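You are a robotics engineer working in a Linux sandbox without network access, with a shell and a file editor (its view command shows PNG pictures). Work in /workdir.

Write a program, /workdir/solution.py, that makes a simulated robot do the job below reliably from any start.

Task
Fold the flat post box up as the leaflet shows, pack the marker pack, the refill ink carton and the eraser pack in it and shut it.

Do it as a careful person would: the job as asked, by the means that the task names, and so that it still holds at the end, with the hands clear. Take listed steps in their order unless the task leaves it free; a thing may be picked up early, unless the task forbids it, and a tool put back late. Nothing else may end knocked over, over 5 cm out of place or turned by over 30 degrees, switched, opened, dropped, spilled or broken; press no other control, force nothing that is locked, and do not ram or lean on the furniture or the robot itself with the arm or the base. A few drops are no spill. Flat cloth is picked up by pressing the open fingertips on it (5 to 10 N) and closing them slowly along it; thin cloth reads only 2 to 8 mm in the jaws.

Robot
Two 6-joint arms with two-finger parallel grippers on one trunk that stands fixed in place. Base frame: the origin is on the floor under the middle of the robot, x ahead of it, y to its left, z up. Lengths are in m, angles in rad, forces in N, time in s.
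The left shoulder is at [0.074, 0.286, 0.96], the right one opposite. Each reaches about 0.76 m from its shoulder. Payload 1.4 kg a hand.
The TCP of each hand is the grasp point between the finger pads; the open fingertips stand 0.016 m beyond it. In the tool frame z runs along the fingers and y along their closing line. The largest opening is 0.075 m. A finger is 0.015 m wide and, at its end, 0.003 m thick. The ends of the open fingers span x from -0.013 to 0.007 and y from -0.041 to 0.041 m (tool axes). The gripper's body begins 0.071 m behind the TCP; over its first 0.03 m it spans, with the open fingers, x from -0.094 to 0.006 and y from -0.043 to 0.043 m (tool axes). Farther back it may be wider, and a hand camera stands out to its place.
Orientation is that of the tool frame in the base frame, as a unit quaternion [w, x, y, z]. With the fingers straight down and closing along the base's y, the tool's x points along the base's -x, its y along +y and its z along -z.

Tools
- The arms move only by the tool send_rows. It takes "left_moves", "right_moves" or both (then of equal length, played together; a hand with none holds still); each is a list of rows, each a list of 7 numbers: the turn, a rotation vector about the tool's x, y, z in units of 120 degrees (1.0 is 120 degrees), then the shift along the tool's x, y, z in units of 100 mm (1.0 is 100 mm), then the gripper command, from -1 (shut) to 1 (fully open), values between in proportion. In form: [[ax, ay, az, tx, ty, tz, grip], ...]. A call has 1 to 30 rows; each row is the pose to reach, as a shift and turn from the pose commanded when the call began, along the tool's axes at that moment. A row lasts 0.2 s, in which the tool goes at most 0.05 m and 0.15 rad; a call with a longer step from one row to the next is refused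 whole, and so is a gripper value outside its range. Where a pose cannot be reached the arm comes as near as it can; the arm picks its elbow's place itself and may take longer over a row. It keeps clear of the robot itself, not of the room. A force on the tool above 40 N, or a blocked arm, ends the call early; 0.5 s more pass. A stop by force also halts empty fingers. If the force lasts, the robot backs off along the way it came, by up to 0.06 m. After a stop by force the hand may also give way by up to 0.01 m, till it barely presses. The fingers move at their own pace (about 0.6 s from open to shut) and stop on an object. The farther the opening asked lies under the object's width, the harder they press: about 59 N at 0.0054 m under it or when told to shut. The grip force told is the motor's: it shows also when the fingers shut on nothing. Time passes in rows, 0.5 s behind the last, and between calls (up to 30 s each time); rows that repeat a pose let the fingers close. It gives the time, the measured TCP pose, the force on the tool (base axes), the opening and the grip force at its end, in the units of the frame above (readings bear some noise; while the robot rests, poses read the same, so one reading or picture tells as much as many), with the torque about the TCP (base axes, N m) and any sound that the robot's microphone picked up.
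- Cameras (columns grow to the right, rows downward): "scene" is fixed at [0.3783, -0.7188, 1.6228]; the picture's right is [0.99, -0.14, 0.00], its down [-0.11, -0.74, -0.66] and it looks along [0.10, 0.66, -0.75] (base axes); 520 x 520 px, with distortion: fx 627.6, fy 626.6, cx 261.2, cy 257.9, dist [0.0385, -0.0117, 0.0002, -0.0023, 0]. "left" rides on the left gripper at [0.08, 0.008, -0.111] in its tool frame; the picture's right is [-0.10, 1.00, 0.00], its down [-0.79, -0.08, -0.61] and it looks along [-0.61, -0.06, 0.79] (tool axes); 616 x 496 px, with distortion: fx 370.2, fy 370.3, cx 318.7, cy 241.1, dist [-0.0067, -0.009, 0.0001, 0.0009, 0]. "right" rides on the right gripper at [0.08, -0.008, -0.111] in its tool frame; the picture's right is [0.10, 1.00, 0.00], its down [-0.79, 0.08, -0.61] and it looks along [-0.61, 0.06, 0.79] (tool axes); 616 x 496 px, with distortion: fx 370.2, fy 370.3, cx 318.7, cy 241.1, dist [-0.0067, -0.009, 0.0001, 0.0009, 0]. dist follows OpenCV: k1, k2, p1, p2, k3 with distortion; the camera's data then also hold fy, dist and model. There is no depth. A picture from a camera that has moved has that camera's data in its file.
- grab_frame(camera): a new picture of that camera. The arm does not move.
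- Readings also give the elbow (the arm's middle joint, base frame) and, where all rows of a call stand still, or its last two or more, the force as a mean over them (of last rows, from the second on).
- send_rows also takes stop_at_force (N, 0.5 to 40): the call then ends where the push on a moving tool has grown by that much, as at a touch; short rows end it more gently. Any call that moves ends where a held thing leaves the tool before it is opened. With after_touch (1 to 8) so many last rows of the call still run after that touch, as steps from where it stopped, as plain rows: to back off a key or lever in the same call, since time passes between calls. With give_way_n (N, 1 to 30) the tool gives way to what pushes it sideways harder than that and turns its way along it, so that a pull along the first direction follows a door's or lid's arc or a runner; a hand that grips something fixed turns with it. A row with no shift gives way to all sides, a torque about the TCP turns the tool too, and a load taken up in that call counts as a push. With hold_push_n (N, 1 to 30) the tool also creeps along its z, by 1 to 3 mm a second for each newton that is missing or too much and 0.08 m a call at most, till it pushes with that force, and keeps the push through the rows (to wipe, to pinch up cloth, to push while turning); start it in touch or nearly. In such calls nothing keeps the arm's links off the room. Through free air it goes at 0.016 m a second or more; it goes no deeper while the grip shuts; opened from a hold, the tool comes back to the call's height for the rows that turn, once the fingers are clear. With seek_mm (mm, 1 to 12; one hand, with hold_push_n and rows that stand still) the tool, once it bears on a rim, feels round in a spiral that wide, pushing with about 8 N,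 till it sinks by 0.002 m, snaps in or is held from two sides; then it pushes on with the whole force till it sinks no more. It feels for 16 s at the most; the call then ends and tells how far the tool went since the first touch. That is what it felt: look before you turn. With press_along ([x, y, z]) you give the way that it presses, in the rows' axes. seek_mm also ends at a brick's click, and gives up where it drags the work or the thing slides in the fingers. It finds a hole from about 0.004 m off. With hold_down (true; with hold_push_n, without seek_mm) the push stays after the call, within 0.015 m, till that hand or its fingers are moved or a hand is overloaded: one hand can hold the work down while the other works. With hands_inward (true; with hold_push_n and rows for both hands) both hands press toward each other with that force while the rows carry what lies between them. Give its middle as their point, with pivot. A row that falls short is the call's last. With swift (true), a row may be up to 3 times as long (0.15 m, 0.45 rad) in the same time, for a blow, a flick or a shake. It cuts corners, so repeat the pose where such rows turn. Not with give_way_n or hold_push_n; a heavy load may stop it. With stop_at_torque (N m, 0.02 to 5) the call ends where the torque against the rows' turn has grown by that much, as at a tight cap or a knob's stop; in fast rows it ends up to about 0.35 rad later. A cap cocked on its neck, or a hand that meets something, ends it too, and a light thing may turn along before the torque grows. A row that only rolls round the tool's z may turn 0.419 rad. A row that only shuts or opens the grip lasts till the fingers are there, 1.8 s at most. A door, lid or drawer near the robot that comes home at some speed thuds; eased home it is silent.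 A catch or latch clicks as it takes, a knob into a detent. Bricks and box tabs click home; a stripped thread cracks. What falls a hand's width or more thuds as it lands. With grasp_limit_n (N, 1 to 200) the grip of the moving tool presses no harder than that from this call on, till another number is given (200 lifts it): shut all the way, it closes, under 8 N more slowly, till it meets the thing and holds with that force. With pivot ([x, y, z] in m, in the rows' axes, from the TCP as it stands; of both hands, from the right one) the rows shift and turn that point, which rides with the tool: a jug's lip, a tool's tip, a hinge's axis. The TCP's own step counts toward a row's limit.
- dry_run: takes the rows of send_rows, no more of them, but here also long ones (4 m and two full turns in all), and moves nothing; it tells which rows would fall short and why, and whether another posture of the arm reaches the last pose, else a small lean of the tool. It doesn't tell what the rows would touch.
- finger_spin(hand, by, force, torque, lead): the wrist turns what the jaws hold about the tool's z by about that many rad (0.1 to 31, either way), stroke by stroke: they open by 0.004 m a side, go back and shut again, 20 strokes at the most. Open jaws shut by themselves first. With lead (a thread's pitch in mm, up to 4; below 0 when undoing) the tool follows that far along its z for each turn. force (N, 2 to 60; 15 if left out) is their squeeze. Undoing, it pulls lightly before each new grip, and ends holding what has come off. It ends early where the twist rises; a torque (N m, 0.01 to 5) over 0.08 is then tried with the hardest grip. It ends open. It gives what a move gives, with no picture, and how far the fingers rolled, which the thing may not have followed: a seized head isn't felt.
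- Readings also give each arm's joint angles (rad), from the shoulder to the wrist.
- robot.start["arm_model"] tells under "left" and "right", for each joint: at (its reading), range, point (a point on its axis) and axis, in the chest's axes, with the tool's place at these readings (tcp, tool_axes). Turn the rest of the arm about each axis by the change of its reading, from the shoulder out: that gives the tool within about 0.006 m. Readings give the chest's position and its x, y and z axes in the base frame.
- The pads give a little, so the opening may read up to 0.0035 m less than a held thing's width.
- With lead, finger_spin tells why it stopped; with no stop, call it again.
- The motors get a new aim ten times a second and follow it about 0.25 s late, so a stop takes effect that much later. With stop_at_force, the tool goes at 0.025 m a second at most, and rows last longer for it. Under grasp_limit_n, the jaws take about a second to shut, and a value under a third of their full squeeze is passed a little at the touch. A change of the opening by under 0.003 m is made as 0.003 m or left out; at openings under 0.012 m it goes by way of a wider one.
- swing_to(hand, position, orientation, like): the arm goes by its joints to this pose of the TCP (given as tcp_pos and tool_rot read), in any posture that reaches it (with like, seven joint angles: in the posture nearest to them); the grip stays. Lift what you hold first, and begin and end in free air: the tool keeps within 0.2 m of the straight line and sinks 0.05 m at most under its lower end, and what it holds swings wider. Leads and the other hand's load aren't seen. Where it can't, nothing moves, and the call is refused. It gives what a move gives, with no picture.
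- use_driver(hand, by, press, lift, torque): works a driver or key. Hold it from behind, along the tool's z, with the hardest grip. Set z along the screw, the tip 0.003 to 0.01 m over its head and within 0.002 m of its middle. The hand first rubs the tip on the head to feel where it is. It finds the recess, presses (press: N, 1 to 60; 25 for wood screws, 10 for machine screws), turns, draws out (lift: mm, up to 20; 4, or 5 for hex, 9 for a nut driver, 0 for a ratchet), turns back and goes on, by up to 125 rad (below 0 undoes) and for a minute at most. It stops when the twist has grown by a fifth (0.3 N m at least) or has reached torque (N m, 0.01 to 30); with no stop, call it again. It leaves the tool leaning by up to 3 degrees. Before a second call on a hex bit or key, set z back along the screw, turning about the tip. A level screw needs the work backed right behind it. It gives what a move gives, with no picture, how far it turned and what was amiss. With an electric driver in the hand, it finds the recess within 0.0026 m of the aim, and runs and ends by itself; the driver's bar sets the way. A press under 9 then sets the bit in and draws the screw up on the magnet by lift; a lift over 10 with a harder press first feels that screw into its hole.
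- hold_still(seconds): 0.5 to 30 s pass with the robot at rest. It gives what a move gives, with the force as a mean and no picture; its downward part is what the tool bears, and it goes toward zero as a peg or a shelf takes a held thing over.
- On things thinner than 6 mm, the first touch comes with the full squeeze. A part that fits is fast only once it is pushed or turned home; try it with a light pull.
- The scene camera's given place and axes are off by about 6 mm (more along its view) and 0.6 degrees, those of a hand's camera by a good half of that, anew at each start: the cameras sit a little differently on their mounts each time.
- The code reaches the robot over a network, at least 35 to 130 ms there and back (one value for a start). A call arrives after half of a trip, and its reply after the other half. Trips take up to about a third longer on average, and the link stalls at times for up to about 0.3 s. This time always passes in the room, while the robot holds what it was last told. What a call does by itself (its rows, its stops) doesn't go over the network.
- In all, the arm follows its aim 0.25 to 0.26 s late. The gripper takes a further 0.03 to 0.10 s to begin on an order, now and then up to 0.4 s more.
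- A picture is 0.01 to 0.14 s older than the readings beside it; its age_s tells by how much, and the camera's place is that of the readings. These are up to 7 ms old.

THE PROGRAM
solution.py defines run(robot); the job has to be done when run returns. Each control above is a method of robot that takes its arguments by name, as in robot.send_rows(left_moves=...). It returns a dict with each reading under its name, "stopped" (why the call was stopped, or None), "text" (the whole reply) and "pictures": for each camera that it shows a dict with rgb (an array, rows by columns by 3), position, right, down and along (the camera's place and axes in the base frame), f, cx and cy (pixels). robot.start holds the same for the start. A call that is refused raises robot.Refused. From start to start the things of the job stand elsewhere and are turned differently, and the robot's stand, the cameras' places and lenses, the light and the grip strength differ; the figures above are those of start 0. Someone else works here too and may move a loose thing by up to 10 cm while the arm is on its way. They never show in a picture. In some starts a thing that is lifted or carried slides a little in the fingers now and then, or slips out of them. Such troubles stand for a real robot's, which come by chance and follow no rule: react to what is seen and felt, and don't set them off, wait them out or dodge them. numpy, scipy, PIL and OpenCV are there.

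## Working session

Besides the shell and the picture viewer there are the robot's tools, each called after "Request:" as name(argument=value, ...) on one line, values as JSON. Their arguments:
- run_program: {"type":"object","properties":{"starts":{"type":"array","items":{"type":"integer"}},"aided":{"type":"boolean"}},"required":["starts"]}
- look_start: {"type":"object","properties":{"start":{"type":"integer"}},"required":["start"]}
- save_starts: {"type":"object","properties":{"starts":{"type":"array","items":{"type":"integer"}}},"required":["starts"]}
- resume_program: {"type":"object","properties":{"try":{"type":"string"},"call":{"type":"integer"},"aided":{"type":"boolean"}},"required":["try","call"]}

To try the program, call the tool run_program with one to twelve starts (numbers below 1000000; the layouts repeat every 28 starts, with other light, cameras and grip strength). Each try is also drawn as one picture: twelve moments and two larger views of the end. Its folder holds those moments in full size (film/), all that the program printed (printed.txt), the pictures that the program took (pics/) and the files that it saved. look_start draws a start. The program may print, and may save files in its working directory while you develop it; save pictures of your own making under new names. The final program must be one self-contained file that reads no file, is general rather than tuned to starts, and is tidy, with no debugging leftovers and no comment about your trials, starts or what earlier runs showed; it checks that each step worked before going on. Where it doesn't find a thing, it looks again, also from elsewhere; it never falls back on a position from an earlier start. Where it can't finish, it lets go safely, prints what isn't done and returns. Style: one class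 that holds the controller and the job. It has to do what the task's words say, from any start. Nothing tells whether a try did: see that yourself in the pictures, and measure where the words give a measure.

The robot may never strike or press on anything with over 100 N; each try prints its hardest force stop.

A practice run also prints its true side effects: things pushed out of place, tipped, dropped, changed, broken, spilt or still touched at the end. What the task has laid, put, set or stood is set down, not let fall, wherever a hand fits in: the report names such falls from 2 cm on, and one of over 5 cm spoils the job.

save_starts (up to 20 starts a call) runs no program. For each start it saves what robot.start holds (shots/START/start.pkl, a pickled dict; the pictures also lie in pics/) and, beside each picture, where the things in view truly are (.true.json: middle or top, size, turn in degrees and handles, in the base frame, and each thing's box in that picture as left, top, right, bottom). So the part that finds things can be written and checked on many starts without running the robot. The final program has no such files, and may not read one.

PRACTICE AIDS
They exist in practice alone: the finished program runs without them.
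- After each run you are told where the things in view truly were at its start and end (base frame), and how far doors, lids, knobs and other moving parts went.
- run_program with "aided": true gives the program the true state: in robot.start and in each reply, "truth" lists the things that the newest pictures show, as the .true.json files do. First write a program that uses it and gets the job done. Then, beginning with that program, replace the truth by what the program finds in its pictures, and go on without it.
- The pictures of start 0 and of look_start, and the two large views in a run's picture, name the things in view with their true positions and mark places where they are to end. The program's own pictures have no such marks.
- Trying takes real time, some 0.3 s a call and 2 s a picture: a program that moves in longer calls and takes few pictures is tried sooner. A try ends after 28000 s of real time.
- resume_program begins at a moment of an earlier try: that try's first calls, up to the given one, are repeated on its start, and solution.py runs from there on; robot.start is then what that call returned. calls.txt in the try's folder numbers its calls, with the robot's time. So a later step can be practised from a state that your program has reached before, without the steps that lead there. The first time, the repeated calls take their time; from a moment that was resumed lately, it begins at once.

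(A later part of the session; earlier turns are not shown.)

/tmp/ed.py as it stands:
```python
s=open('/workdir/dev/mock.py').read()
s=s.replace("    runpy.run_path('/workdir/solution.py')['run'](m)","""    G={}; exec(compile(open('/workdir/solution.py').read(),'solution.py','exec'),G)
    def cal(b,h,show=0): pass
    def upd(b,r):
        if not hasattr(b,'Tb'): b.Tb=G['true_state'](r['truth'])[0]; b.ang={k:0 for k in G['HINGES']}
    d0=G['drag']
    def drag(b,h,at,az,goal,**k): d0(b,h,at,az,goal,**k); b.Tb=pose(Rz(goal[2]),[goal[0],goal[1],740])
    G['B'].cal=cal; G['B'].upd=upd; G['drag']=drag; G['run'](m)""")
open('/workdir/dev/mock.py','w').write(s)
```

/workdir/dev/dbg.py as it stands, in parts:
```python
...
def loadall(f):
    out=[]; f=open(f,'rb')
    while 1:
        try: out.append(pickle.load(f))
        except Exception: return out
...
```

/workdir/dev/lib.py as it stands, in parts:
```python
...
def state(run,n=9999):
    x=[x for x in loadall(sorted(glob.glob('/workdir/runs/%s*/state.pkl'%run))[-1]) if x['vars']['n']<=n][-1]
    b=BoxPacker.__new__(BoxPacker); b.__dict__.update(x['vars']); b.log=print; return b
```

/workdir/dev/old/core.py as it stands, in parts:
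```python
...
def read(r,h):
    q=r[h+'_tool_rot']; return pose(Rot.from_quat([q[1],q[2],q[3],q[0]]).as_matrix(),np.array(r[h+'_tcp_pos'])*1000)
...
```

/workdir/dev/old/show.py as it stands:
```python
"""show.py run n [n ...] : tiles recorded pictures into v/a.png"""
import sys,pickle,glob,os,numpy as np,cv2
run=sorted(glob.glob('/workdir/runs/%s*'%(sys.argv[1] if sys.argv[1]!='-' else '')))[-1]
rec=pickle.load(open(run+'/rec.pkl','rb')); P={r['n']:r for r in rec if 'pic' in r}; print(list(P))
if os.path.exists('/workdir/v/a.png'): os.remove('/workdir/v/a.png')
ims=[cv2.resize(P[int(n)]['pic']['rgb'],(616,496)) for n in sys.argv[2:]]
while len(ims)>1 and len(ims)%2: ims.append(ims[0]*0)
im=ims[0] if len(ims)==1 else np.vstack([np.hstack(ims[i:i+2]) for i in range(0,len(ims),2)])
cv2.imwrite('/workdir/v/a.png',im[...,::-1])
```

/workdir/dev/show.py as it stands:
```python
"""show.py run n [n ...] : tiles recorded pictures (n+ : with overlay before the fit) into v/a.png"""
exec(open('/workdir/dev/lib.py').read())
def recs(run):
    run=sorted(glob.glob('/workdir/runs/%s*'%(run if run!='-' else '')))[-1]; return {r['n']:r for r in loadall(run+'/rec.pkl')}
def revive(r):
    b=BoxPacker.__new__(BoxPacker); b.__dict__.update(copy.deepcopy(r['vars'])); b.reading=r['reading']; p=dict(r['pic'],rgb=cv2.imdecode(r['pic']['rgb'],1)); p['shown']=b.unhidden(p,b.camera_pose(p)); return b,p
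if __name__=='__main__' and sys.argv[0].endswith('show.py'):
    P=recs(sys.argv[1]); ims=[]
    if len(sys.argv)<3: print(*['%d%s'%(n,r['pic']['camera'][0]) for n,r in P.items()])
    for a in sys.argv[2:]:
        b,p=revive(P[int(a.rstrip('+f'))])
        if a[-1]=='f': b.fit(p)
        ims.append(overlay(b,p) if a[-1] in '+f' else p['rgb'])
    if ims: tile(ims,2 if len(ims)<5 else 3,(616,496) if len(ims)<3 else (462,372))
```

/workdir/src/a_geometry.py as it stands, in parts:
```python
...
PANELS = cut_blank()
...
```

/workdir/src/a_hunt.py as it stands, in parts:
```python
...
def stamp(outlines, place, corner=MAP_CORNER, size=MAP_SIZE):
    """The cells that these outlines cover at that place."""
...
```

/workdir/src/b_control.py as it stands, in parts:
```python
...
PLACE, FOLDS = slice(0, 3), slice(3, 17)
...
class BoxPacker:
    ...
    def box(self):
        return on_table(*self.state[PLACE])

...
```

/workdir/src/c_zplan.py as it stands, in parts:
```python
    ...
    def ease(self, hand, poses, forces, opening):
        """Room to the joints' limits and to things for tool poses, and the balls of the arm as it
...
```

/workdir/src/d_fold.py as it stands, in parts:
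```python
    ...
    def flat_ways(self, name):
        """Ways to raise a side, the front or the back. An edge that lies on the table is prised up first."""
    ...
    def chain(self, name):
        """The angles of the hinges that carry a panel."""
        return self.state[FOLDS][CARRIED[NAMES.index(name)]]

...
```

```bash
cd /workdir; cat dev/dbg.py dev/tail.py dev/z.py dev/ed.py dev/lib.py dev/lg.py; sed -n 1,200p dev/mock.py; nproc; free -g
```

```text
import pickle, copy, glob, time
np.set_printoptions(precision=1, suppress=True, linewidth=200)
TN={'inner wall':'inner','wall top':'top','front wall':'front','back wall':'back','left lid wing':'left wing','right lid wing':'right wing','lid flap':'flap'}
SH=lambda n:''.join(w[0] for w in n.split()) if ' ' in n else n
def true_state(truth):
    T={TN.get(t['name'][14:],t['name'][14:]):t for t in truth if t['name'].startswith('flat post box')}; ang={k:t['now'] for k,t in T.items() if k in HINGES}
    if '' not in T: return None,ang
    b=T['']; PP=panel_poses([ang.get(h,0) for h in HINGES]); A=[[0,0,1.4]]; Q=[np.array(b['centre'])*1000]
    for k in ang:
        if 'ear' not in k and 'wing' not in k and all(h in ang for h in HINGES if carries(h,k)): A.append(apply(PP[NAMES.index(k)],PANELS[k][1])); Q.append(np.array(T[k]['pivot'])*1000)
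    A,Q=np.array(A),np.array(Q); a,q=A-A.mean(0),Q-Q.mean(0); y=np.radians(b['yaw']+90)
    yaw=np.degrees(np.arctan2((a[:,0]*q[:,1]-a[:,1]*q[:,0]).sum()+3000*np.sin(y),(a[:,:2]*q[:,:2]).sum()+3000*np.cos(y))); p=Q.mean(0)-rot(UP,yaw)@A.mean(0); ang['tilt']=b['tilt']
    return np.array([p[0],p[1],yaw]),ang
class Tap:
    """counts calls, keeps the truth"""
    def __init__(s,robot,b): s.r=robot; s.b=b; s.start=robot.start; s.Refused=getattr(robot,'Refused',KeyError)
    def __getattr__(s,k):
        def f(**a):
            r=getattr(s.r,k)(**a); s.b.n+=1; s.b.took(r)
            ex=[l[:110] for l in r.get('text','').split('\n') if l and (not l.startswith(('left','right','chest','time:')) or 'reach' in l) and 'stops so far' not in l]
            if r.get('stopped') and not ex: ex=[str(r['stopped'])[:100]]
            if k_ok(k) and ex: s.b.log('  ##',s.b.n,ex)
            return r
        k_ok=lambda k:k!='grab_frame'
        return f
class Dev(BoxPacker):
    wordy=False; picture=None; load=(); guesses=(); clicks=0; told={}; cheat=False; quiet=False
    def __init__(s,robot):
        s.n=0; s.tp=None; s.ta={}; s.truth=None; s.f=open('log.txt','w'); s.rec=open('rec.pkl','wb'); s.sf=open('state.pkl','wb'); st=robot.start
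        if st['time']>0.5:
            s.robot=Tap(robot,s); s.reading=st
            for f in sorted(glob.glob('/workdir/runs/*/state.pkl'))[::-1]:
                S=[x for x in loadall(f) if 'q' in x and abs(x['time']-st['time'])<8 and max(np.abs(s.read_joints(h)-x['q'][h]).max() for h in SIDE)<.006]
                if S: x=min(S[::-1],key=lambda x:round(abs(x['time']-st['time']),1)); s.__dict__.update(x['vars']); s.n=len([l for l in open(f[:-9]+'calls.txt') if float(l.split()[1])<=st['time']+.01]) if 'pictures' in st else s.n; s.log('resumed',f[14:-10],s.n); s.upgrade(); break
            else: raise Exception('NO STATE')
        else: BoxPacker.__init__(s,Tap(robot,s))
        s.took(st)
    def upgrade(s):
        if 'extra' not in s.__dict__: s.extra={h:np.zeros(6) for h in SIDE}
        if s.hold is None: s.helper=None
        elif isinstance(s.hold[0],str): s.helper,s.hold=s.hold[0],Hold((*s.hold[1],CARD),s.hold[2],20,0)
    def vars(s): return {k:v for k,v in s.__dict__.items() if k not in('robot','reading','f','rec','sf','truth','picture')}
    def mark(s): pickle.dump(dict(time=s.reading['time'],q={h:s.read_joints(h) for h in SIDE},vars=s.vars()),s.sf); s.sf.flush()
    def log(s,*a): print(*a,file=s.f,flush=True)
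    def took(s,r):
        if r.get('truth'):
            s.truth=r['truth']; p,a=true_state(r['truth']); s.ta.update(a); s.fresh=a
            if p is not None: s.tp=p
    def play(s,*a):
        r=BoxPacker.play(s,*a); s.mark(); return r
    def grab(s,camera):
        p=BoxPacker.grab(s,camera); q=dict(p); del q['shown']; q['rgb']=cv2.imencode('.png',p['rgb'])[1]
        pickle.dump(dict(n=s.n,pic=q,truth=s.truth,vars=s.vars(),reading={k:v for k,v in s.reading.items() if k not in('pictures','arm_model','truth')}),s.rec); s.rec.flush(); return p
    def spot(s,k,p):
        ok=BoxPacker.spot(s,k,p); t=[t for t in s.truth or [] if t['name']==k]; o=[]
        if t:
            P=np.r_[np.array(t[0]['centre'][:2])*1000,t[0]['yaw']]; q=apply(inv(on_table(*s.tp)),np.array(t[0]['centre'])*1000)
            if ok: e=s.goods[k]-P; e[2]=wrap(2*e[2])/2; o=[e.round()]
            if np.abs(q).max()<120: o+=['in',q.round(),round(wrap(2*(P[2]-s.tp[2]-90))/2),t[0].get('tilt')]
        s.log(s.n,'spot',k[:6],p['camera'][0],*([] if ok else ['FAILED']),*o); return ok
    def refind(s,*g): s.log(s.n,'REFIND'); BoxPacker.refind(s,*g)
    def look(s,camera,*g,**k):
        sd0=np.sqrt(np.diag(s.doubt))[FOLDS]+[9*bool(g and h in g[0]) for h in HINGES]; s.match=0; ok=BoxPacker.look(s,camera,*g,**k); p=s.picture; sd=np.sqrt(np.diag(s.doubt))[FOLDS]; fr=getattr(s,'fresh',{})
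        e=s.state[PLACE]-s.tp if s.truth and s.tp is not None else s.state[PLACE].copy(); e[2]=wrap(e[2])
        txt=' '.join('%s=%.0f%s%s'%(SH(h),s.angle(h),'?' if d>4 else '','(%.0f)'%fr[h] if h in fr else '') for h,d0,d in zip(HINGES,sd0,sd) if d0>4 or abs(s.angle(h)-fr.get(h,s.angle(h)))>5)
        if not s.quiet or not ok or txt or np.abs(e).max()>5 or s.match<.6: s.log(s.n,'look',p['camera'][0],'%.2f'%s.match,'' if ok else 'FAILED',e.round(),txt)
        if s.cheat:
            for h in HINGES:
                if h in fr and abs(s.angle(h)-fr[h])>4: s.expect(h,fr[h],1)
            if np.abs(e).max()>4: s.expect_place(1,s.tp)
        s.mark(); return ok
    def tell(s,tag='',*hands,cam='scene'):
        if not isinstance(tag,str) and not s.wordy: return
        if tag in('swing','enter','pull','stand','raise','turn','release') or tag=='grip' and s.opening(hands[0])>.8: return
        if cam: s.grab(cam)
        if not s.truth: s.tp=s.state[PLACE].copy()
        o=[]
        for h in hands: o+=[h[0],apply(inv(on_table(*s.tp))@s.box@s.tool(h),[0,0,TIP]),'F',(np.array(s.reading[h+'_force'])@s.box[:3,:3]).round().astype(int),'w%.0f/%.0fN'%(s.opening(h),s.reading[h+'_grip_force'])]
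        s.log(s.n,tag,*o,s.tp.round(),' '.join('%s=%.0f'%(SH(k),v) for k,v in s.ta.items() if abs(v-s.told.get(k,0))>1.5)); s.told=dict(s.ta)
def loadall(f):
    out=[]; f=open(f,'rb')
    while 1:
        try: out.append(pickle.load(f))
        except Exception: return out
def begin(robot):
    b=Dev(robot); b.quiet=True
    global print
    print=lambda *a,**k: builtins.print(*a,**k) if k else b.log(*a)
    return b
def stage(b,names,ways,do):
    names=list(names)
    while names:
        W=[ways(n) for n in names]; name,hand,st=b.prepare(sum(W,[]),W); b.log(b.n,'==',name); do(name,hand,st); names.remove(name)
def steps(b,h,tag,path,cam='scene',each=False):
    for p in ([[w] for w in path] if each else [path]): b.move({h:p}); b.tell(tag,h,cam=cam)
import builtins, traceback
Hold.__module__='builtins'; builtins.Hold=Hold

_run=run
def run(robot):
    try: _run(robot)
    except Exception as e:
        with open('log.txt','a') as f: print('CRASH',repr(e)[:300],[(t.name,t.lineno) for t in traceback.extract_tb(e.__traceback__)][-5:],file=f)
class Enough(Exception): pass
def run(robot):
    b=begin(robot); b.quiet=False; f=Dev.fold_lid; c=[]
    def g(s,*a):
        c.append(1)
        if len(c)>TRIES: raise Enough()
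        f(s,*a)
    Dev.fold_lid=g
    b.shut(); b.log('SHUT'); b.stand_clear(); b.tell('gone')
TRIES=2
def sub(f,*pairs):
    f='/workdir/'+f; s=open(f).read()
    for a,b in zip(pairs[::2],pairs[1::2]):
        assert a in s,(f,a); s=s.replace(a,b)
    open(f,'w').write(s)
def put(f,text):
    """replaces (or appends) the functions/methods defined in text"""
    import re
    f='/workdir/'+f; s=open(f).read(); text=text.strip('\n')+'\n'; ind=re.match(' *',text).group()
    for part in re.split(r'(?m)^(?=%sdef )'%ind,text)[1:]:
        name=re.match(r' *def (\w+)',part).group(1); part=part.rstrip('\n')+'\n'; gap='\n' if ind else '\n\n'
        m=re.search(r'(?m)^%sdef %s\(.*\n(?:\n*%s .*\n)*'%(ind,name,ind),s)
        s=s[:m.start()]+part+s[m.end():] if m else s.rstrip('\n')+'\n'+gap+part+gap
    open(f,'w').write(s)
def drop(f,*names):
    import re
    f='/workdir/'+f; s=open(f).read()
    for name in names:
        m=re.search(r'(?m)^( *)def %s\(.*\n(?:\n*\1 .*\n)*\n*'%name,s); s=s[:m.start()]+s[m.end():]
    open(f,'w').write(s)
"""offline helpers: loads src/*.py and dbg.py"""
import glob,pickle,sys,os,json,time
for _f in sorted(glob.glob('/workdir/src/*.py')): pass
exec(''.join(open(f).read() for f in sorted(glob.glob('/workdir/src/*.py'))))
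exec(open('/workdir/dev/dbg.py').read())
class Still:
    def __init__(s,n): s.start=pickle.load(open(f'/workdir/shots/{n%28}/start.pkl','rb'))
def overlay(b,p,scale=1):
    im=p['rgb'].copy(); C=b.camera_pose(p); m=b.unhidden(p,C); im[m==0]//=2; im=cv2.resize(im,None,fx=scale,fy=scale,interpolation=cv2.INTER_CUBIC)
    for x in project(p,C,visible_cuts(b.box@panel_poses(b.state[FOLDS]),C[:3,3])[0]):
        x=((x+.5)*scale-1).round().astype(int)
        if 0<=x[0]<im.shape[1]-1 and 0<=x[1]<im.shape[0]-1: im[x[1]:x[1]+2,x[0]:x[0]+2]=(255,0,255)
    return im
def tile(ims,n=2,size=(616,496)):
    ims=[cv2.resize(i,size,interpolation=cv2.INTER_AREA) for i in ims]; n=min(n,len(ims))
    while len(ims)%n: ims.append(ims[0]*0)
    cv2.imwrite('/workdir/v/a.png',np.vstack([np.hstack(ims[i:i+n]) for i in range(0,len(ims),n)])[...,::-1])
if os.path.exists('/workdir/v/a.png'): os.remove('/workdir/v/a.png')
def state(run,n=9999):
    x=[x for x in loadall(sorted(glob.glob('/workdir/runs/%s*/state.pkl'%run))[-1]) if x['vars']['n']<=n][-1]
    b=BoxPacker.__new__(BoxPacker); b.__dict__.update(x['vars']); b.log=print; return b
"""lg.py RUN [from [to]] : condensed log"""
import sys,glob,re
for f in sorted(glob.glob('/workdir/runs/%s/log.txt'%sys.argv[1].replace(':','_start'))):
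    a,z=[*map(int,sys.argv[2:]),9999][:2] if sys.argv[2:] else (0,9999); n=0; out='\n### '+f.split('/')[-2]; said=set()
    for l in open(f):
        l=re.sub(r'\[ ','[',re.sub(r' +',' ',l.strip())); l=re.sub(r'\. ?\]',']',l); l=l.replace('. ',' ').replace('-0 ','0 ')
        m=re.match(r'(?:## )?(\d+) ',l); n=int(m[1]) if m else n
        if not a<=n<=z: continue
        if ' look ' in l:
            head,_,rest=l.partition(']'); bad=[]
            for x in rest.split():
                k=re.match(r'(\w+)=(-?\d+)\??(?:\((-?\d+)\))?',x)
                if k[3] and abs(int(k[2])-int(k[3]))>5 and (k[1],int(k[3])//4) not in said: bad.append(x); said.add((k[1],int(k[3])//4))
            e=max(abs(float(v)) for v in head.split('[')[1].split())
            if bad or 'FAIL' in l or e>14: out+=' <'+head.replace(' look','')+'] '+' '.join(bad)+'>'
        elif l.startswith('way'): out+='\n'+(re.sub(r' (l|r)(eft|ight) \[.*',r' \1',l[4:]) if a==0 else re.sub(r' (l|r)(eft|ight) \[',r' \1[',l[4:]).replace('0.','.'))
        elif a==0 and (l.startswith('carry') or ' reach ' in l and '#' not in l or ' spot ' in l and ' in ' not in l or re.match(r'\d+ (slid|touch|catch|fence|hop|land) ',l)): out+=' c'*(l[0]=='c')
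        elif '==' in l: out+=' @%d'%n
        elif l.startswith('##'): out+=' #'+re.sub(r'hand out of reach, approached as far as the arm can: row \d+ \(row \d+: the |stopped in row \d+ |; the comm.*|; sh.*|\[\'|\'\]','',l[2:])
        elif ' F [' in l:
            l=re.sub(r' F \[[^\]]*\]','',l); l=re.sub(r'(\d)\.\d',r'\1',l); l=re.sub(r' \[\d{3} [^\]]*\]','',l)
            if re.match(r'\d+ (grip|enter|swing|release|pull|stand|raise|turn) ',l): l=re.sub(r' [lr] \[.*?\]','',l) if 'grip' in l else re.sub(r' [lr] \[.*N','',l)
            if a==0 and re.match(r'\d+ (push|rock|bend|press) ',l): l=re.sub(r' [lr] \[.*?\] w\d+/',' ',l)
            out+=' |'+l.split(' ',1)[1]
        else: out+=('\n' if l[0] in 'cSCT' else ' ')+l
    print(out)
"""mock.py start | mock.py run call : kinematic stand-in; catches crashes, long rows and reach problems offline"""
import sys,os,json,pickle,glob
exec(compile(open('/workdir/solution.py').read(),'solution.py','exec'))
B=[]; _begin=begin
def begin(r): B.append(_begin(r)); return B[0]
class Mock:
    class Refused(Exception): pass
    def __init__(s,n):
        s.start=pickle.load(open(f'/workdir/shots/{n%28}/start.pkl','rb')); s.start['truth']=list({t['name']:t for c in ERRORS for t in json.load(open(f'/workdir/shots/{n%28}/pics/000_{c}.true.json'))['things']}.values())
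        s.T={h:forward(h,np.delete(s.start[h+'_joint angles'],2))[0] for h in SIDE}; s.g={h:.075 for h in SIDE}; s.n=0; s.rows=0
    def state(s):
        r={k:v for k,v in s.start.items() if k not in('arm_model','truth','pictures')}; s.n+=1; r['stopped']=None; r['text']=''; r['heard']='click'*2*any(abs(g-.013)<1e-4 for g in s.g.values())
        for h in SIDE: r[h+'_grip_force']=4.5; r[h+'_gripper_width']=s.g[h]; r[h+'_joint angles']=list(np.insert(B[0].joints[h] if B and B[0].effort[h][1:].any() else solve(h,s.T[h])[0],2,0))
        return r
    def send_rows(s,**k):
        s.lim=k.get('grasp_limit_n',getattr(s,'lim',200))
        for h in SIDE:
            T0=s.T[h]; bad=None
            for row in k.get(h+'_moves',[]):
                T=T0@pose(rot(row[:3],120),np.array(row[3:6])*100); D=inv(s.T[h])@T
                if np.linalg.norm(D[:3,3])>50 or np.linalg.norm(turn_of(D))>8.59: raise s.Refused('long row')
                if solve(h,T)[1]<0.01: bad=solve(h,T)[0].round(2).tolist()
                s.T[h]=T; s.g[h]=max((row[6]+1)*.0375,.008)
            if bad: print('call',s.n+1,h,'at limit',bad)
        s.rows+=max(len(k.get(h+'_moves',[])) for h in SIDE)
        g=gap(*[arm_balls(h,s.T[h],s.g[h]*1000)[1] for h in SIDE])
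        if g<15: print('call',s.n+1,'arms gap',round(g))
        return s.state()
    def hold_still(s,seconds): return s.state()
def mock_survey(b):
    p=dict(b.reading['pictures']['scene'],camera='scene'); P=[dict(p,shown=b.unhidden(p,b.camera_pose(p)))]; H=[dict(b.reading['pictures'][h],camera=h,joints=b.read_joints(h),opening=75) for h in SIDE]
    b.expect_place(1,b.tp); b.map_table(*b.top_view(P+[dict(p,shown=b.unhidden(p,b.camera_pose(p))) for p in H]),b.top_view(P)[1])
    m=[t for t in b.truth if t['name'] in('marker pack','eraser pack')]; c=np.array([t['centre'][:2] for t in m])*1000; d=c[1]-c[0]
    if np.hypot(*b.tray[:2]-c.mean(0))>40:
        b.tray=np.r_[c.mean(0),np.degrees(np.arctan2(d[1],d[0]))]; t=distance_from(stamp([rectangle(*TRAY)],b.tray)>0); tall=distance_from((b.ground[...,2]==0)&(t>60)); b.ground[...,1:]=np.dstack([np.min([t,tall,MAP[...,0]-130],0),tall]); b.log('mock tray')
def mock_spot(b,k,p):
    if b.angle('lid')>40: return False
    t=[t for t in b.truth if t['name']==k][0]; b.goods[k]=np.r_[np.array(t['centre'][:2])*1000,t['yaw']]; return True
Dev.survey=mock_survey; Dev.spot=mock_spot; Dev.holds=Dev.inside=lambda *a:True
def mock_look(b,camera,*g,**k):
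    if g: b.expect_folds(0,**g[0])
    b.doubt[:17]=0; b.doubt[:,:17]=0
    for h in HINGES:
        if b.angle(h)==25: b.expect(h,35,0)
    return True
Dev.look=mock_look; Dev.grab=lambda *a:None; Dev.tell=lambda *a,**k:None; Dev.mark=lambda s:pickle.dumps({k:v for k,v in s.vars().items() if k!='ground'}); Dev.calibrate=lambda *a:None
if __name__=='__main__':
    d='/tmp/mock/'+sys.argv[1]; os.makedirs(d,exist_ok=True); os.chdir(d)
    if len(sys.argv)>2:
        f=glob.glob('/workdir/runs/%s*/state.pkl'%sys.argv[1])[0]; m=Mock(int(f.split('start')[1].split('/')[0])); S=[x for x in loadall(f) if x['vars']['n']<=int(sys.argv[2])][-1]
        m.T={h:forward(h,S['q'][h])[0] for h in SIDE}; m.start=dict(m.state(),time=S['time'],truth=m.start['truth']); m.n=S['vars']['n']
    else: m=Mock(int(sys.argv[1]))
    run(m); pickle.dump(B[0].vars(),open('end.pkl','wb')); builtins.print(open('log.txt').read()[-1500:],'mock ok',m.n,'calls',m.rows/5,'s')
2
               total        used        free      shared  buff/cache   available
Mem:               3           0           3           0           0           3
Swap:              0           0           0
```

```bash
cd /workdir; cp -r src bak/src15; for s in 28 34 33 31; do echo; echo "=== $s"; awk '/== shut/{f=1} f' runs/105_start$s/log.txt | cut -c1-230 | head -42; done
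```

```text
=== 28
472 == shut
482 half l [32.1 -4.3 75.4] F [4 4 1] w0/45N r [-58.5  26.5  53.4] F [-5  1 17] w8/0N [438. -56. 102.] back=91 rbe=91 lid=52
485 slide l [25.8 -1.5 75.6] F [12  8  3] w0/45N [438. -56. 101.] lid=56
486 look r 0.00 FAILED [ 8. -0.  2.] lid=52(56)
487 slid l [25.8 -1.5 75.6] F [12  8  3] w0/45N r [-59.3  26.8  53.2] F [-3  1 16] w8/0N [438. -56. 101.] 
490 look r 0.00 FAILED [ 4. 10.  3.] lid=61(50) flap=57?(56)
491 REFIND
494 look s 0.78  [7. 1. 0.] back=46 lid=36 flap=57? lw=92 rw=92
496 look r 0.75  [ 8. -1.  0.] back=45(50) lid=38(30) flap=50(56) lw=93(94) rw=90(94)
way lid left [-0.6 -0.  -0.8] [-55.5  40. ] [ 0.7 -0.  -0.7]
498 look r 0.74  [ 7. -2.  0.] lid=38(30)
502 look l 0.68  [ 9. -6. -0.] lid=37(30)
503 == shut
510 half l [26.6 -5.  77.9] F [5 3 2] w0/44N r [-57.3  34.1  52.7] F [-3 -1 15] w8/0N [443. -76. 101.] lid=54
513 slide l [24.5 -4.8 77.8] F [14  7  4] w0/45N [443. -76. 101.] lid=56
514 look r 0.56  [ 8. -6. -0.] lid=56(56)
515 slid l [24.5 -4.6 77.8] F [14  7  4] w0/45N r [-57.7  34.2  52.6] F [-1  2 15] w8/0N [443. -76. 101.] 
518 look r 0.48  [-0.  4. -1.] lid=57(53) flap=54?(47)
formula 59
521 touch r [-15.9  -4.2 122.5] F [0 5 2] w55/0N [446. -88. 104.] flap=52
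523 catch r [-21.   -3.7 106.6] F [-1 -3  3] w55/0N [446. -88. 104.] lid=66
526 fence l [107.9  -2.1  12.8] F [ 9  2 23] w75/0N r [-21.8  -3.9 106. ] F [0 0 3] w55/0N [446. -88. 104.] 
538 tuck r [-16.6  -1.7  64.1] F [-3 -1 12] w55/1N [446. -88. 104.] back=87 lid=90 flap=15
547 tuck r [10.6  1.7 65.9] F [ 1 -2  8] w55/0N [446. -88. 104.] back=90 lid=87 flap=17
557 tuck r [11.4  3.1 65.5] F [ 1 -5 10] w55/0N [446. -88. 104.] flap=15
559 REFIND
563 look s 0.79  [ 5. -1.  0.] back=51(52) lid=53(51) flap=2?(37) lw=92 rw=92
565 look r 0.78  [8. 0. 0.] back=50(52) lid=54(51) flap=38(37) lw=91(92) rw=92(92)
way lid left [-0.6 -0.  -0.8] [-55.5  40. ] [ 0.7 -0.  -0.7]
567 look r 0.75  [ 7. -0.  0.] 
571 look l 0.68  [ 8. -0.  0.] 
572 == shut
581 half l [40.1 -3.7 66.1] F [16  4  6] w0/43N r [-57.1  33.   52.1] F [-2  0 15] w6/0N [444. -91. 104.] lbe=98 rbe=97 rw=92 lw=92 lid=57 flap=37
584 slide l [40.7 -4.6 66.1] F [12  5  3] w0/42N [444. -91. 104.] 
585 look r 0.63  [ 7.  0. -0.] lid=59(57) lbe=92(98) rbe=89(97)
586 slid l [40.7 -4.6 66.1] F [12  5  3] w0/42N r [-57.5  32.7  52.2] F [-2 -1 15] w7/0N [444. -91. 104.] 
589 look r 0.41  [ 2. 18. -1.] lid=68(57) flap=37?(40)
formula 67
592 touch r [  0.9  -8.  126.6] F [-1 -1  2] w55/0N [ 446. -107.  105.] lbe=92 back=87 rbe=89 flap=40
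594 catch r [ -4.7  -7.1 105.2] F [1 0 3] w55/0N [ 446. -107.  105.] back=84 lid=71
597 fence l [121.2  -7.8  12.6] F [ 8  1 19] w75/0N r [ -4.7  -6.9 104.4] F [1 1 2] w55/0N [ 446. -107.  105.] 
609 tuck r [23.4 -1.7 65.4] F [ 0  3 14] w55/0N [ 446. -107.  105.] back=87 lid=90 flap=15

=== 34
465 == shut
475 half l [ 26.5 -50.6  77.7] F [7 3 5] w0/38N r [-55.7  32.1  53.5] F [-2 -1 14] w7/0N [ 353. -105.  105.] back=91 lid=56
478 slide l [ 21.2 -48.3  82.2] F [6 0 6] w0/39N [ 355. -107.  103.] 
479 look r 0.00 FAILED [12. -2.  3.] lid=52(56)
480 slid l [ 21.3 -48.3  82.2] F [6 0 6] w0/39N r [-55.4  31.9  53.3] F [-1 -1 13] w6/0N [ 355. -107.  103.] 
483 look r 0.00 FAILED [5. 9. 9.] lid=58(50) flap=59?(55)
484 REFIND
487 look s 0.75  [7. 6. 1.] back=51 lid=31 flap=52 lw=91 rw=94
489 look r 0.78  [8. 5. 0.] back=50(50) lid=31(31) flap=55(55) lw=96(94) rw=94(96)
way lid left [-0.6 -0.  -0.8] [-55.5   0. ] [ 0.7 -0.  -0.7]
491 look r 0.71  [8. 4. 0.] 
495 look l 0.69  [ 8.  1. -0.] 
496 == shut
503 half l [35.3 -8.9 75.4] F [5 4 3] w0/42N r [-53.1  -7.7  53.8] F [-1  1 15] w7/0N [ 361. -126.   95.] flap=55
506 slide l [32.5 -7.2 75.4] F [15  7  4] w0/42N [ 361. -126.   95.] lid=56
507 look r 0.00 FAILED [ 8.  1. -0.] lid=52(56)
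508 slid l [32.5 -7.2 75.4] F [15  7  4] w0/42N r [-54.   -8.1  53.6] F [ 0  3 15] w7/0N [ 361. -126.   95.] 
511 look r 0.00 FAILED [ 7. 21. -1.] lid=62(48) flap=55?(58)
512 REFIND
515 look s 0.75  [8. 5. 0.] back=51 lid=31 flap=55 lw=90 rw=95
517 look r 0.79  [8. 5. 0.] back=50(50) lid=32(31) flap=57(58) lw=92(94) rw=94(96)
way lid left [-0.6 -0.  -0.8] [-55.5  40. ] [ 0.7 -0.  -0.7]
519 look r 0.77  [ 8.  4. -0.] 
523 look l 0.70  [ 8.  0. -0.] 
524 == shut
531 half l [34.8 -7.4 76.8] F [5 4 3] w0/42N r [-52.4  32.1  54.4] F [-2 -1 16] w7/0N [ 362. -147.   96.] lid=54 flap=58
534 slide l [29.9 -5.4 78.4] F [9 0 7] w0/42N [ 362. -147.   96.] lid=56
535 look r 0.61  [ 7.  1. -0.] lid=56(56)
536 slid l [30.  -5.3 78.4] F [9 0 7] w0/42N r [-53.3  31.9  54.2] F [-1 -3 13] w7/0N [ 362. -147.   96.] 
539 look r 0.40  [ 1. 11. -0.] lid=57(53) flap=57?(58)
formula 59
542 touch r [ -8.6  -1.1 121.1] F [-1  0  3] w55/1N [ 365. -160.   97.] 
544 catch r [-13.7  -0.3 106.1] F [ 0 -1  4] w55/0N [ 365. -160.   97.] back=87 lid=67
547 fence l [110.9  -3.1  15. ] F [ 6  1 21] w75/0N r [-14.7  -0.7 105.3] F [ 0 -1  3] w55/0N [ 364. -159.   97.] 
559 tuck r [-22.9  -0.1  63. ] F [-4 -5 18] w55/0N [ 360. -151.   96.] lw=92 lid=89 flap=26
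561 hop r [-52.1  -3.9  72.1] F [ 0 -3 -2] w66/0N [ 361. -153.   96.] back=90 lid=76 flap=44
563 home r [-55.7  -3.3  52.8] F [-1  3 14] w66/0N [ 361. -153.   96.] lid=88 flap=11
570 spot marker r [11.  4. -0.] in [29.  5. 12.] 0 0
570 REFIND
572 look s 0.71  [ 9.  5. -0.] back=52 lid=54 flap=22(30) lw=93(92) rw=92
574 look r 0.76  [9. 5. 0.] back=52(52) lid=54(52) flap=27(30) lw=91(92) rw=94(94)
way lid left [-0.6 -0.  -0.8] [-55.5 -40. ] [ 0.7 -0.  -0.7]

=== 33
469 == shut
477 half l [36.8  7.6 77.7] F [6 0 2] w0/46N r [-54.   10.1  49.6] F [-4  0 17] w7/0N [386.   8.  86.] back=91 lid=46
480 slide l [28.2  8.6 75.1] F [8 0 3] w0/46N [386.   8.  86.] lid=56
481 look r 0.00 FAILED [-9. -1.  0.] lid=52(56)
482 slid l [28.2  8.6 75.1] F [8 0 3] w0/46N r [-54.5  10.1  49.1] F [-3 -1 16] w7/0N [386.   8.  86.] 
485 look r 0.00 FAILED [-5. 17.  1.] lid=62(48) flap=56?(48)
486 REFIND
489 look s 0.00 FAILED [-5. 18.  2.] back=49 lid=42 flap=55? lw=92 rw=92
491 look l 0.74  [-6.  2.  0.] back=50(52) lid=35(32) flap=54(53) lw=95(96) rw=92
way lid left [-0.6 -0.  -0.8] [-55.5 -40. ] [ 0.6 -0.3 -0.7]
494 look r 0.62  [-7.  1.  0.] lid=35(29) rw=100(95)
498 look l 0.48  [-3.  3.  0.] lid=35(29) rw=100(95)
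499 == shut
506 half l [38.5  2.7 79.2] F [2 2 4] w0/43N r [-53.3 -36.6  50.3] F [-6  1 17] w7/0N [382.  -9.  86.] top=82 inner=97 rbe=91 lid=43 flap=53
509 slide l [25.7  5.9 78.3] F [ 2 -4  1] w0/43N [382.  -9.  86.] lid=56
510 look r 0.00 FAILED [-3.  3. -0.] lid=52(56) rw=100(95)
511 slid l [25.7  5.9 78.3] F [ 2 -4  1] w0/43N r [-54.8 -36.   49.6] F [-4  3 17] w7/0N [382.  -9.  86.] 
514 look r 0.64  [-7.  1.  1.] lid=57(55) flap=46(46)
formula 61
517 touch r [-21.8  17.2 120.9] F [0 0 3] w55/0N [383. -11.  84.] flap=48
519 catch r [-26.7  17.2 103.9] F [0 1 3] w55/0N [383. -11.  84.] lid=62 flap=62
522 fence l [102.1   9.2  10.6] F [ 6  2 18] w75/0N r [-26.6  17.4 103.6] F [0 1 3] w55/0N [383. -12.  84.] 
533 tuck r [-20.3  20.3  60.2] F [ 3 -4 -1] w55/2N [380. -13.  81.] back=86 lbe=89 lid=84 flap=93
535 hop r [-56.3   8.9  73.4] F [ 3 -2 -1] w66/0N [380. -14.  81.] lid=92 flap=87
539 home r [-63.5  14.4  46.2] F [1 1 4] w66/0N [380. -14.  81.] lid=96 flap=84
546 spot marker r FAILED
546 spot refill r FAILED
546 spot eraser r FAILED
546 REFIND
548 look s 0.00 FAILED [-4.  4.  4.] back=88 lid=96? flap=84 lw=92 rw=92
550 look r 0.73  [-6.  3.  1.] back=88(88) lid=98(96) flap=84(84) lw=92(95) rw=92
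The box is folded, packed and shut.

=== 31
482 == shut
492 half l [35.3  1.3 75.3] F [3 3 2] w0/44N r [-52.8 -45.6  52.9] F [-3 -1 16] w7/0N [361. -80. 102.] back=91 lid=53
495 slide l [31.4  4.4 74.6] F [11  1  4] w0/43N [361. -80. 102.] lid=57
496 look r 0.00 FAILED [-1. -0.  0.] lid=52(57)
497 slid l [31.3  4.5 74.6] F [11  1  4] w0/43N r [-53.8 -46.1  53.2] F [-2  2 15] w6/0N [361. -80. 102.] 
500 look r 0.50  [-10.  12.  -0.] lid=49(48) flap=56?(53)
formula 61
503 touch r [ -5.6   1.6 123.6] F [ 0 -1  6] w54/0N [364. -98. 102.] back=84 lid=60 flap=59
505 catch r [-14.3   1.7 108.2] F [ 0 -1  3] w54/1N [362. -93. 101.] lbe=90 rbe=90 lid=68 flap=61
508 fence l [112.5   6.4  11.8] F [ 8  2 20] w75/0N r [-15.4   1.6 107. ] F [0 0 3] w54/0N [362. -93. 102.] 
521 tuck r [-16.5   2.4  53. ] F [-3 -3 -1] w55/2N [360. -87. 101.] back=87 lid=87 flap=98 rw=94
523 hop r [-54.6  -1.7  74.3] F [ 1 -4 -1] w66/0N [359. -90. 101.] lid=92 flap=88
527 home r [-56.7   4.5  46.3] F [-1  5  4] w66/0N [359. -90. 101.] lid=96 flap=84
534 spot marker r FAILED in [31.  2. 12.] -2 0
534 spot refill r FAILED in [-16.  38.  14.] -1 0
534 spot eraser r FAILED in [-22. -34.  11.] -1 0
534 REFIND
536 look s 0.76  [1. 6. 0.] back=87 lid=96 flap=84 lw=92 rw=92
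538 look r 0.71  [0. 5. 0.] back=88(88) lid=95(96) flap=85(84) lw=92(94) rw=92(94)
The box is folded, packed and shut.
```

```bash
cd /workdir; cat > /tmp/t_rec.py <<'E'
exec(open('/workdir/dev/lib.py').read())
for run,n in (('105_start28',565),('105_start34',574)):
    b=state(run,n); print(run,b.state[PLACE],b.chain('flap'),b.packed)
    W=b.flat_ways('back'); box=b.box; out=[]
    for w in W:
        keys,f,o=w.keys; e=b.ease(w.hand,box@keys,f@box[:3,:3].T,o)[0]; out.append((e[:5].min(),w.hand,keys[1][:3,2].round(1),e.round()))
    for x in sorted(out,key=lambda x:-x[0])[:6]: print(x)
    print(len(W[0].holds)); print(W[0].keys[0][:,:3,3].round())
E
python /tmp/t_rec.py
```

```text
105_start28 [451.3 -90.  104.1] [50.3 54.  38.1] {'refill ink carton', 'marker pack', 'eraser pack'}
(np.float64(-31.729763192342446), 'right', array([ 0.4, -0.6, -0.6]), array([ 49.,  44.,  37., -32.,  22.,  30.,  18.,   9.,  19.,   9.,  -9.]))
(np.float64(-60.15697412159038), 'right', array([ 0.4, -0.6, -0.6]), array([ 49.,  49.,  48., -60.,  35.,  40.,  19.,  27.,  32.,  17.,   8.]))
(np.float64(-93.71832730683536), 'right', array([ 0.4, -0.6, -0.6]), array([ 47.,  46.,  46., -94.,  30.,  35., -19.,  20.,  27., -12.,  -5.]))
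(np.float64(-124.7240442614257), 'right', array([ 0.5, -0.4, -0.7]), array([  48.,   48.,   47., -125.,   26.,   35.,  -68.,   18.,   23.,  -24.,  -41.]))
(np.float64(-162.25657623245488), 'right', array([ 0.5, -0.4, -0.7]), array([  46.,   45.,   45., -162.,  -16.,    3.,  -84.,  -12.,   27.,  -66.,  -80.]))
(np.float64(-201.0687715502676), 'right', array([ 0.6, -0.1, -0.8]), array([  42.,   42.,   42., -201.,  -82.,  -87., -127.,  -55.,   24., -108., -139.]))
32
[[ -3. -45. 251.]
 [ -3. -45. 196.]
 [ 41. -45. 181.]
 [210. -45. 131.]
 [154. -45. 166.]
 [127. -45. 191.]
 [175. -45. 166.]
 [220. -45.  93.]
 [208. -45.  39.]
 [233. -45.  68.]
 [251. -36. 124.]]
105_start34 [ 372.1 -155.7  456.9] [51.6 53.6 27.2] {'refill ink carton', 'marker pack', 'eraser pack'}
(np.float64(2.8080717744836647), 'right', array([ 0.4, -0.6, -0.6]), array([49., 42., 36.,  3., 29., 35., 25., 19., 24., 20.,  2.]))
(np.float64(2.7152933006744093), 'right', array([ 0.4, -0.6, -0.6]), array([ 45.,  27.,  20.,   3.,  13.,  20.,   9.,   1.,  10.,   2., -16.]))
(np.float64(-14.885683846447005), 'right', array([ 0.4, -0.6, -0.6]), array([ 36.,  14.,   6., -15.,  -2.,   8.,  -4., -16.,  -3., -15., -25.]))
(np.float64(-115.91971591003679), 'right', array([ 0.5, -0.4, -0.7]), array([  49.,   49.,   48., -116.,   35.,   39.,  -28.,   27.,   30.,   14.,   -4.]))
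(np.float64(-133.6508866861978), 'right', array([ 0.5, -0.4, -0.7]), array([  49.,   45.,   37., -134.,   29.,   38.,    3.,   11.,   12.,   11.,    3.]))
(np.float64(-151.44701137868194), 'right', array([ 0.5, -0.4, -0.7]), array([  48.,   33.,   24., -151.,   16.,   27.,   13.,   -7.,   -5.,   -7.,  -10.]))
32
[[  3. -45. 257.]
 [  3. -45. 202.]
 [ 38. -45. 182.]
 [210. -45. 131.]
 [154. -45. 166.]
 [127. -45. 191.]
 [175. -45. 166.]
 [220. -45.  93.]
 [208. -45.  39.]
 [233. -45.  68.]
 [251. -36. 124.]]
```

```bash
cd /workdir; cut -c1-200 runs/105_start32/log.txt | head -70; ls -d runs/*start4 runs/*start32
```

```text
carry to [471. 117.  95.] left 3 0 
14 look l 0.86  [ 8. -3.  0.] 
18 look l 0.86  [ 5. -5. -0.] 
carry to [465. 113.  95.] left 0 1 
20 look l 0.86  [ 5. -4. -0.] 
24 look l 0.87  [ 4. -5. -0.] 
carry to [459. 113.  95.] left 0 8 
30 look l 0.86  [ 2. -6. -0.] 
carry to [453. 112.  95.] left 3 9 
32 look l 0.86  [ 2. -6. -0.] 
36 look l 0.86  [ 1. -7. -0.] 
carry to [472.  86.  95.] left 0 3 
38 look l 0.86  [ 1. -6. -0.] 
42 look l 0.86  [ 0. -9.  0.] 
way left side right [-0.  -0.2 -1. ] [ 20.  -58.5] [-0.6 -0.1 -0.8]
44 look l 0.86  [ 1. -9.  0.] 
  ## 47 ['right hand out of reach, approached as far as the arm can: row 20 (row 20: the arm would meet the other arm; s']
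47 REFIND
51 look s 0.86  [ 2. -6.  0.] 
53 look l 0.86  [ 2. -6. -0.] 
way left side right [-0.  -0.2 -1. ] [ 20.  -58.5] [-0.6 -0.1 -0.8]
55 look l 0.85  [ 2. -6. -0.] 
  ## 58 ['right hand out of reach, approached as far as the arm can: row 20 (row 20: the arm would meet the other arm; s']
58 REFIND
62 look s 0.86  [ 2. -6. -0.] 
64 look l 0.86  [ 1. -6.  0.] 
carry to [472. 105.  95.] left 0 0 
way left side right [-0.  -0.2 -1. ] [ 20.  -58.5] [-0.6 -0.1 -0.8]
66 look l 0.85  [ 1. -6.  0.] 
  ## 69 ['right hand out of reach, approached as far as the arm can: row 20 (row 20: the arm would meet the other arm; s']
69 REFIND
73 look s 0.86  [ 2. -6. -0.] 
75 look l 0.86  [ 1. -6.  0.] 
Stopped: could not bring the box within reach. Not done: folding the walls, folding the lid's flap and wings, checking the back ears, packing the goods, shutting the box.
runs/020_start4
runs/076_start4
runs/077_start4
runs/078_start4
runs/079_start4
runs/080_start4
runs/088_start4
runs/092_start4
runs/105_start32
```

```bash
cd /workdir; for r in 088 092; do echo $r; grep -E "^(carry|way)|##|Stopped" runs/${r}_start4/log.txt | cut -c1-160 | head -24; done; cat > /tmp/t4.py <<'E'
exec(open('/workdir/dev/lib.py').read())
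b=state('105_start32',11); print(b.state[PLACE], b.tray)
g=b.ground
im=np.dstack([np.clip(g[...,i],0,100)*2.5 for i in range(3)]).astype('u1')
bl=stamp([p[3] for p in PANELS.values()],b.state[PLACE]); im[bl>0]=(255,160,0)
im=cv2.resize(im[::-1,::-1],None,fx=2.5,fy=2.5,interpolation=cv2.INTER_NEAREST); cv2.imwrite('/workdir/v/a.png',im[...,::-1])
E
python /tmp/t4.py
```

```text
088
way lid left [-0.6 -0.  -0.8]
092
[0. 0. 0.] None
```

View /workdir/v/a.png

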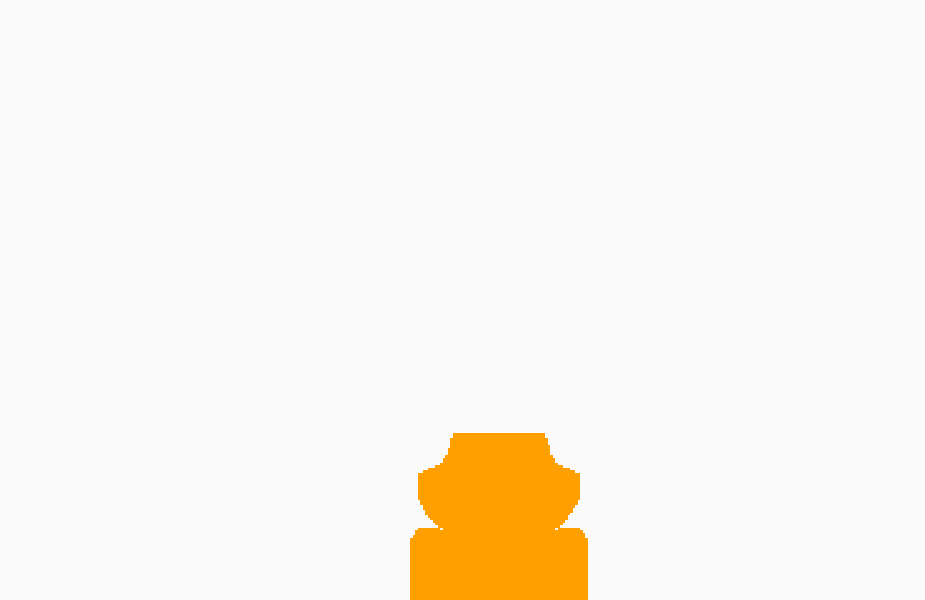

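```bash
cd /workdir; sed -i "s/105_start32',11/105_start32',13/" /tmp/t4.py; python /tmp/t4.py;  for r in 076 077 078 079 080; do echo $r; grep -E "^(carry|way)|##|Stopped" runs/${r}_start4/log.txt | cut -c1-160 | head -12; done
```

```text
[520.6 116.5  95.4] [ 516. -248.   35.]
076
carry to [440.  87.  95.] left 16 0 
way left side left [ 0.  -0.2 -1. ] [-20.  -58.5] [ 0.7  0.  -0.7]
way left side right [ 0.4 -0.3 -0.9] [ 20.  -58.5] [-0.6 -0.1 -0.8]
way left side right [ 0.6 -0.3 -0.7]
way left side right [-0.  -0.2 -1. ]
  ## 124 ['right hand out of reach, approached as far as the arm can: row 6 (row 6: the arm would meet the other arm; sho']
  ## 126 ['right hand out of reach, approached as far as the arm can: row 1 (row 1: the arm would meet the other arm; sho']
way left side right [-0.  -0.2 -1. ]
  ## 156 ['right hand out of reach, approached as far as the arm can: row 5 (row 5: the arm would meet the other arm; sho']
  ## 158 ['right hand out of reach, approached as far as the arm can: row 2 (row 2: the arm would meet the other arm; sho']
way left side right [-0.  -0.2 -1. ]
way left side right [-0.  -0.2 -1. ]
077
carry to [440.  87.  95.] left 16 3 
way left side left [ 0.  -0.2 -1. ] [ 10.  -33.5] [ 0.7  0.  -0.7]
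  ## 32 ['the left forearm leant on something, up to 4 N']
  ## 35 ['stopped in row 6 (right hand): the arm was blocked (hand on the other arm); the commanded pose is now the meas']
way left side left [ 0.  -0.2 -1. ] [ 10.  -33.5] [ 0.7  0.  -0.7]
way left side left [ 0.  -0.2 -1. ]
way left side left [ 0.  -0.2 -1. ]
way left side left [ 0.  -0.2 -1. ]
way left side left [ 0.  -0.2 -1. ]
way left side left [ 0.  -0.2 -1. ]
Stopped: failed with the left side and the right side. Not done: folding the walls, folding the lid's flap and wings, packing the goods, shutting the box.
078
079
080
carry to [415.  87.  95.] left 16 6 
way left side right [-0.  -0.2 -1. ] [ 20.  -58.5] [-0.6 -0.1 -0.8]
way left side right [-0.  -0.2 -1. ]
way left side right [-0.  -0.2 -1. ]
carry to [417. 161.  93.] left 16 2 
way left side left [ 0.  -0.2 -1. ] [-20.  -58.5] [ 0.7  0.  -0.7]
way left side left [-0.1 -0.3 -0.9]
carry to [422. 140. 162.] left 16 0 
way right side left [ 0.   0.2 -1. ] [20.  33.5] [-0.3 -0.4 -0.9]
carry to [431. 143.  99.] left 16 0 
way left back ear left [ 0. -0. -1.] [-145    0] [ 0.4 -0.3 -0.9]
way right back ear left [-0.2 -0.1 -1. ]
```

View /workdir/v/a.png

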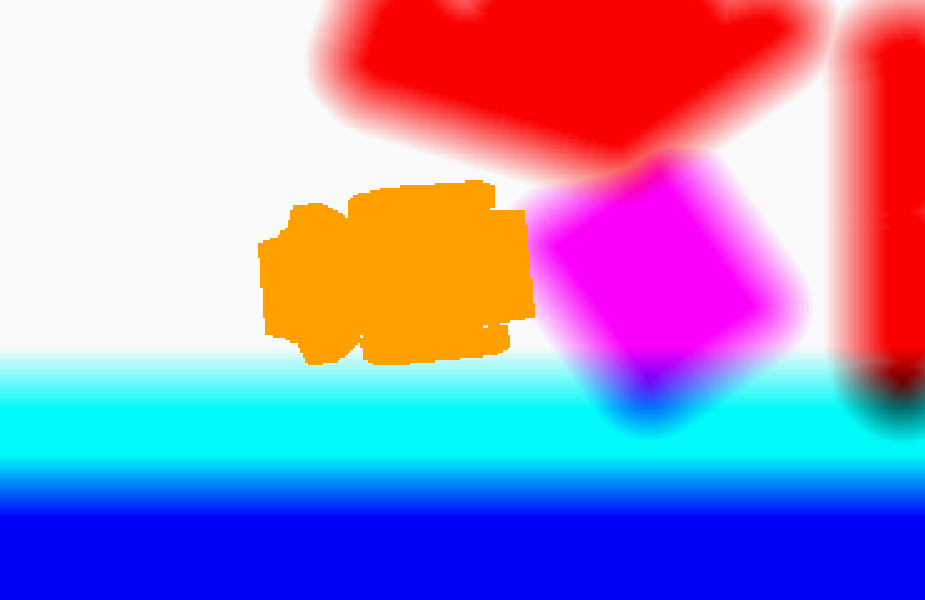

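```bash
cd /workdir; cat > /tmp/t4.py <<'E'
exec(open('/workdir/dev/lib.py').read())
for f in sorted(glob.glob('/workdir/runs/*/state.pkl')):
    r=f.split('/')[-2]
    try:
        S=loadall(f); x=S[min(len(S)-1,20)]['vars']; print(r,int(r.split('start')[1])%28,'edge',-x['ground'][0,0,0],end=' | ')
    except Exception as e: pass
E
python /tmp/t4.py; ls runs/105_start32/pics | head; python dev/show.py 105_start32 6 8 10
```

```text
024_start0 0 edge 290.0 | 025_start0 0 edge 290.0 | 026_start0 0 edge 290.0 | 027_start0 0 edge 290.0 | 029_start0 0 edge 290.0 | 031_start0 0 edge 290.0 | 034_start0 0 edge 290.0 | 037_start0 0 edge 290.0 | 039_start0 0 edge 290.0 | 041_start0 0 edge 290.0 | 042_start0 0 edge 290.0 | 043_start0 0 edge 290.0 | 061_start0 0 edge 290.0 | 063_start0 0 edge 290.0 | 066_start0 0 edge 290.0 | 067_start0 0 edge 290.0 | 098_start14 14 edge 176.0 | 099_start14 14 edge 176.0 | 099_start16 16 edge 284.0 | 099_start17 17 edge 196.0 | 099_start18 18 edge 292.0 | 099_start19 19 edge 192.0 | 099_start20 20 edge 196.0 | 101_start18 18 edge 292.0 | 102_start18 18 edge 292.0 | 103_start18 18 edge 292.0 | 104_start19 19 edge 192.0 | 104_start22 22 edge 308.0 | 104_start23 23 edge 172.0 | 104_start25 25 edge 260.0 | 104_start26 26 edge 180.0 | 104_start27 27 edge 196.0 | 105_start28 0 edge 304.0 | 105_start29 1 edge 244.0 | 105_start30 2 edge 160.0 | 105_start31 3 edge 196.0 | 105_start32 4 edge 304.0 | 105_start33 5 edge 240.0 | 105_start34 6 edge 164.0 | 105_start50 22 edge 296.0 | 000_left.json
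000_left.png
000_right.json
000_right.png
000_scene.json
000_scene.png
004_scene.json
004_scene.png
007_scene.json
007_scene.pngTraceback (most recent call last):
  File "/workdir/dev/show.py", line 11, in <module>
    b,p=revive(P[int(a.rstrip('+f'))])
               ~^^^^^^^^^^^^^^^^^^^^^
KeyError: 8
```

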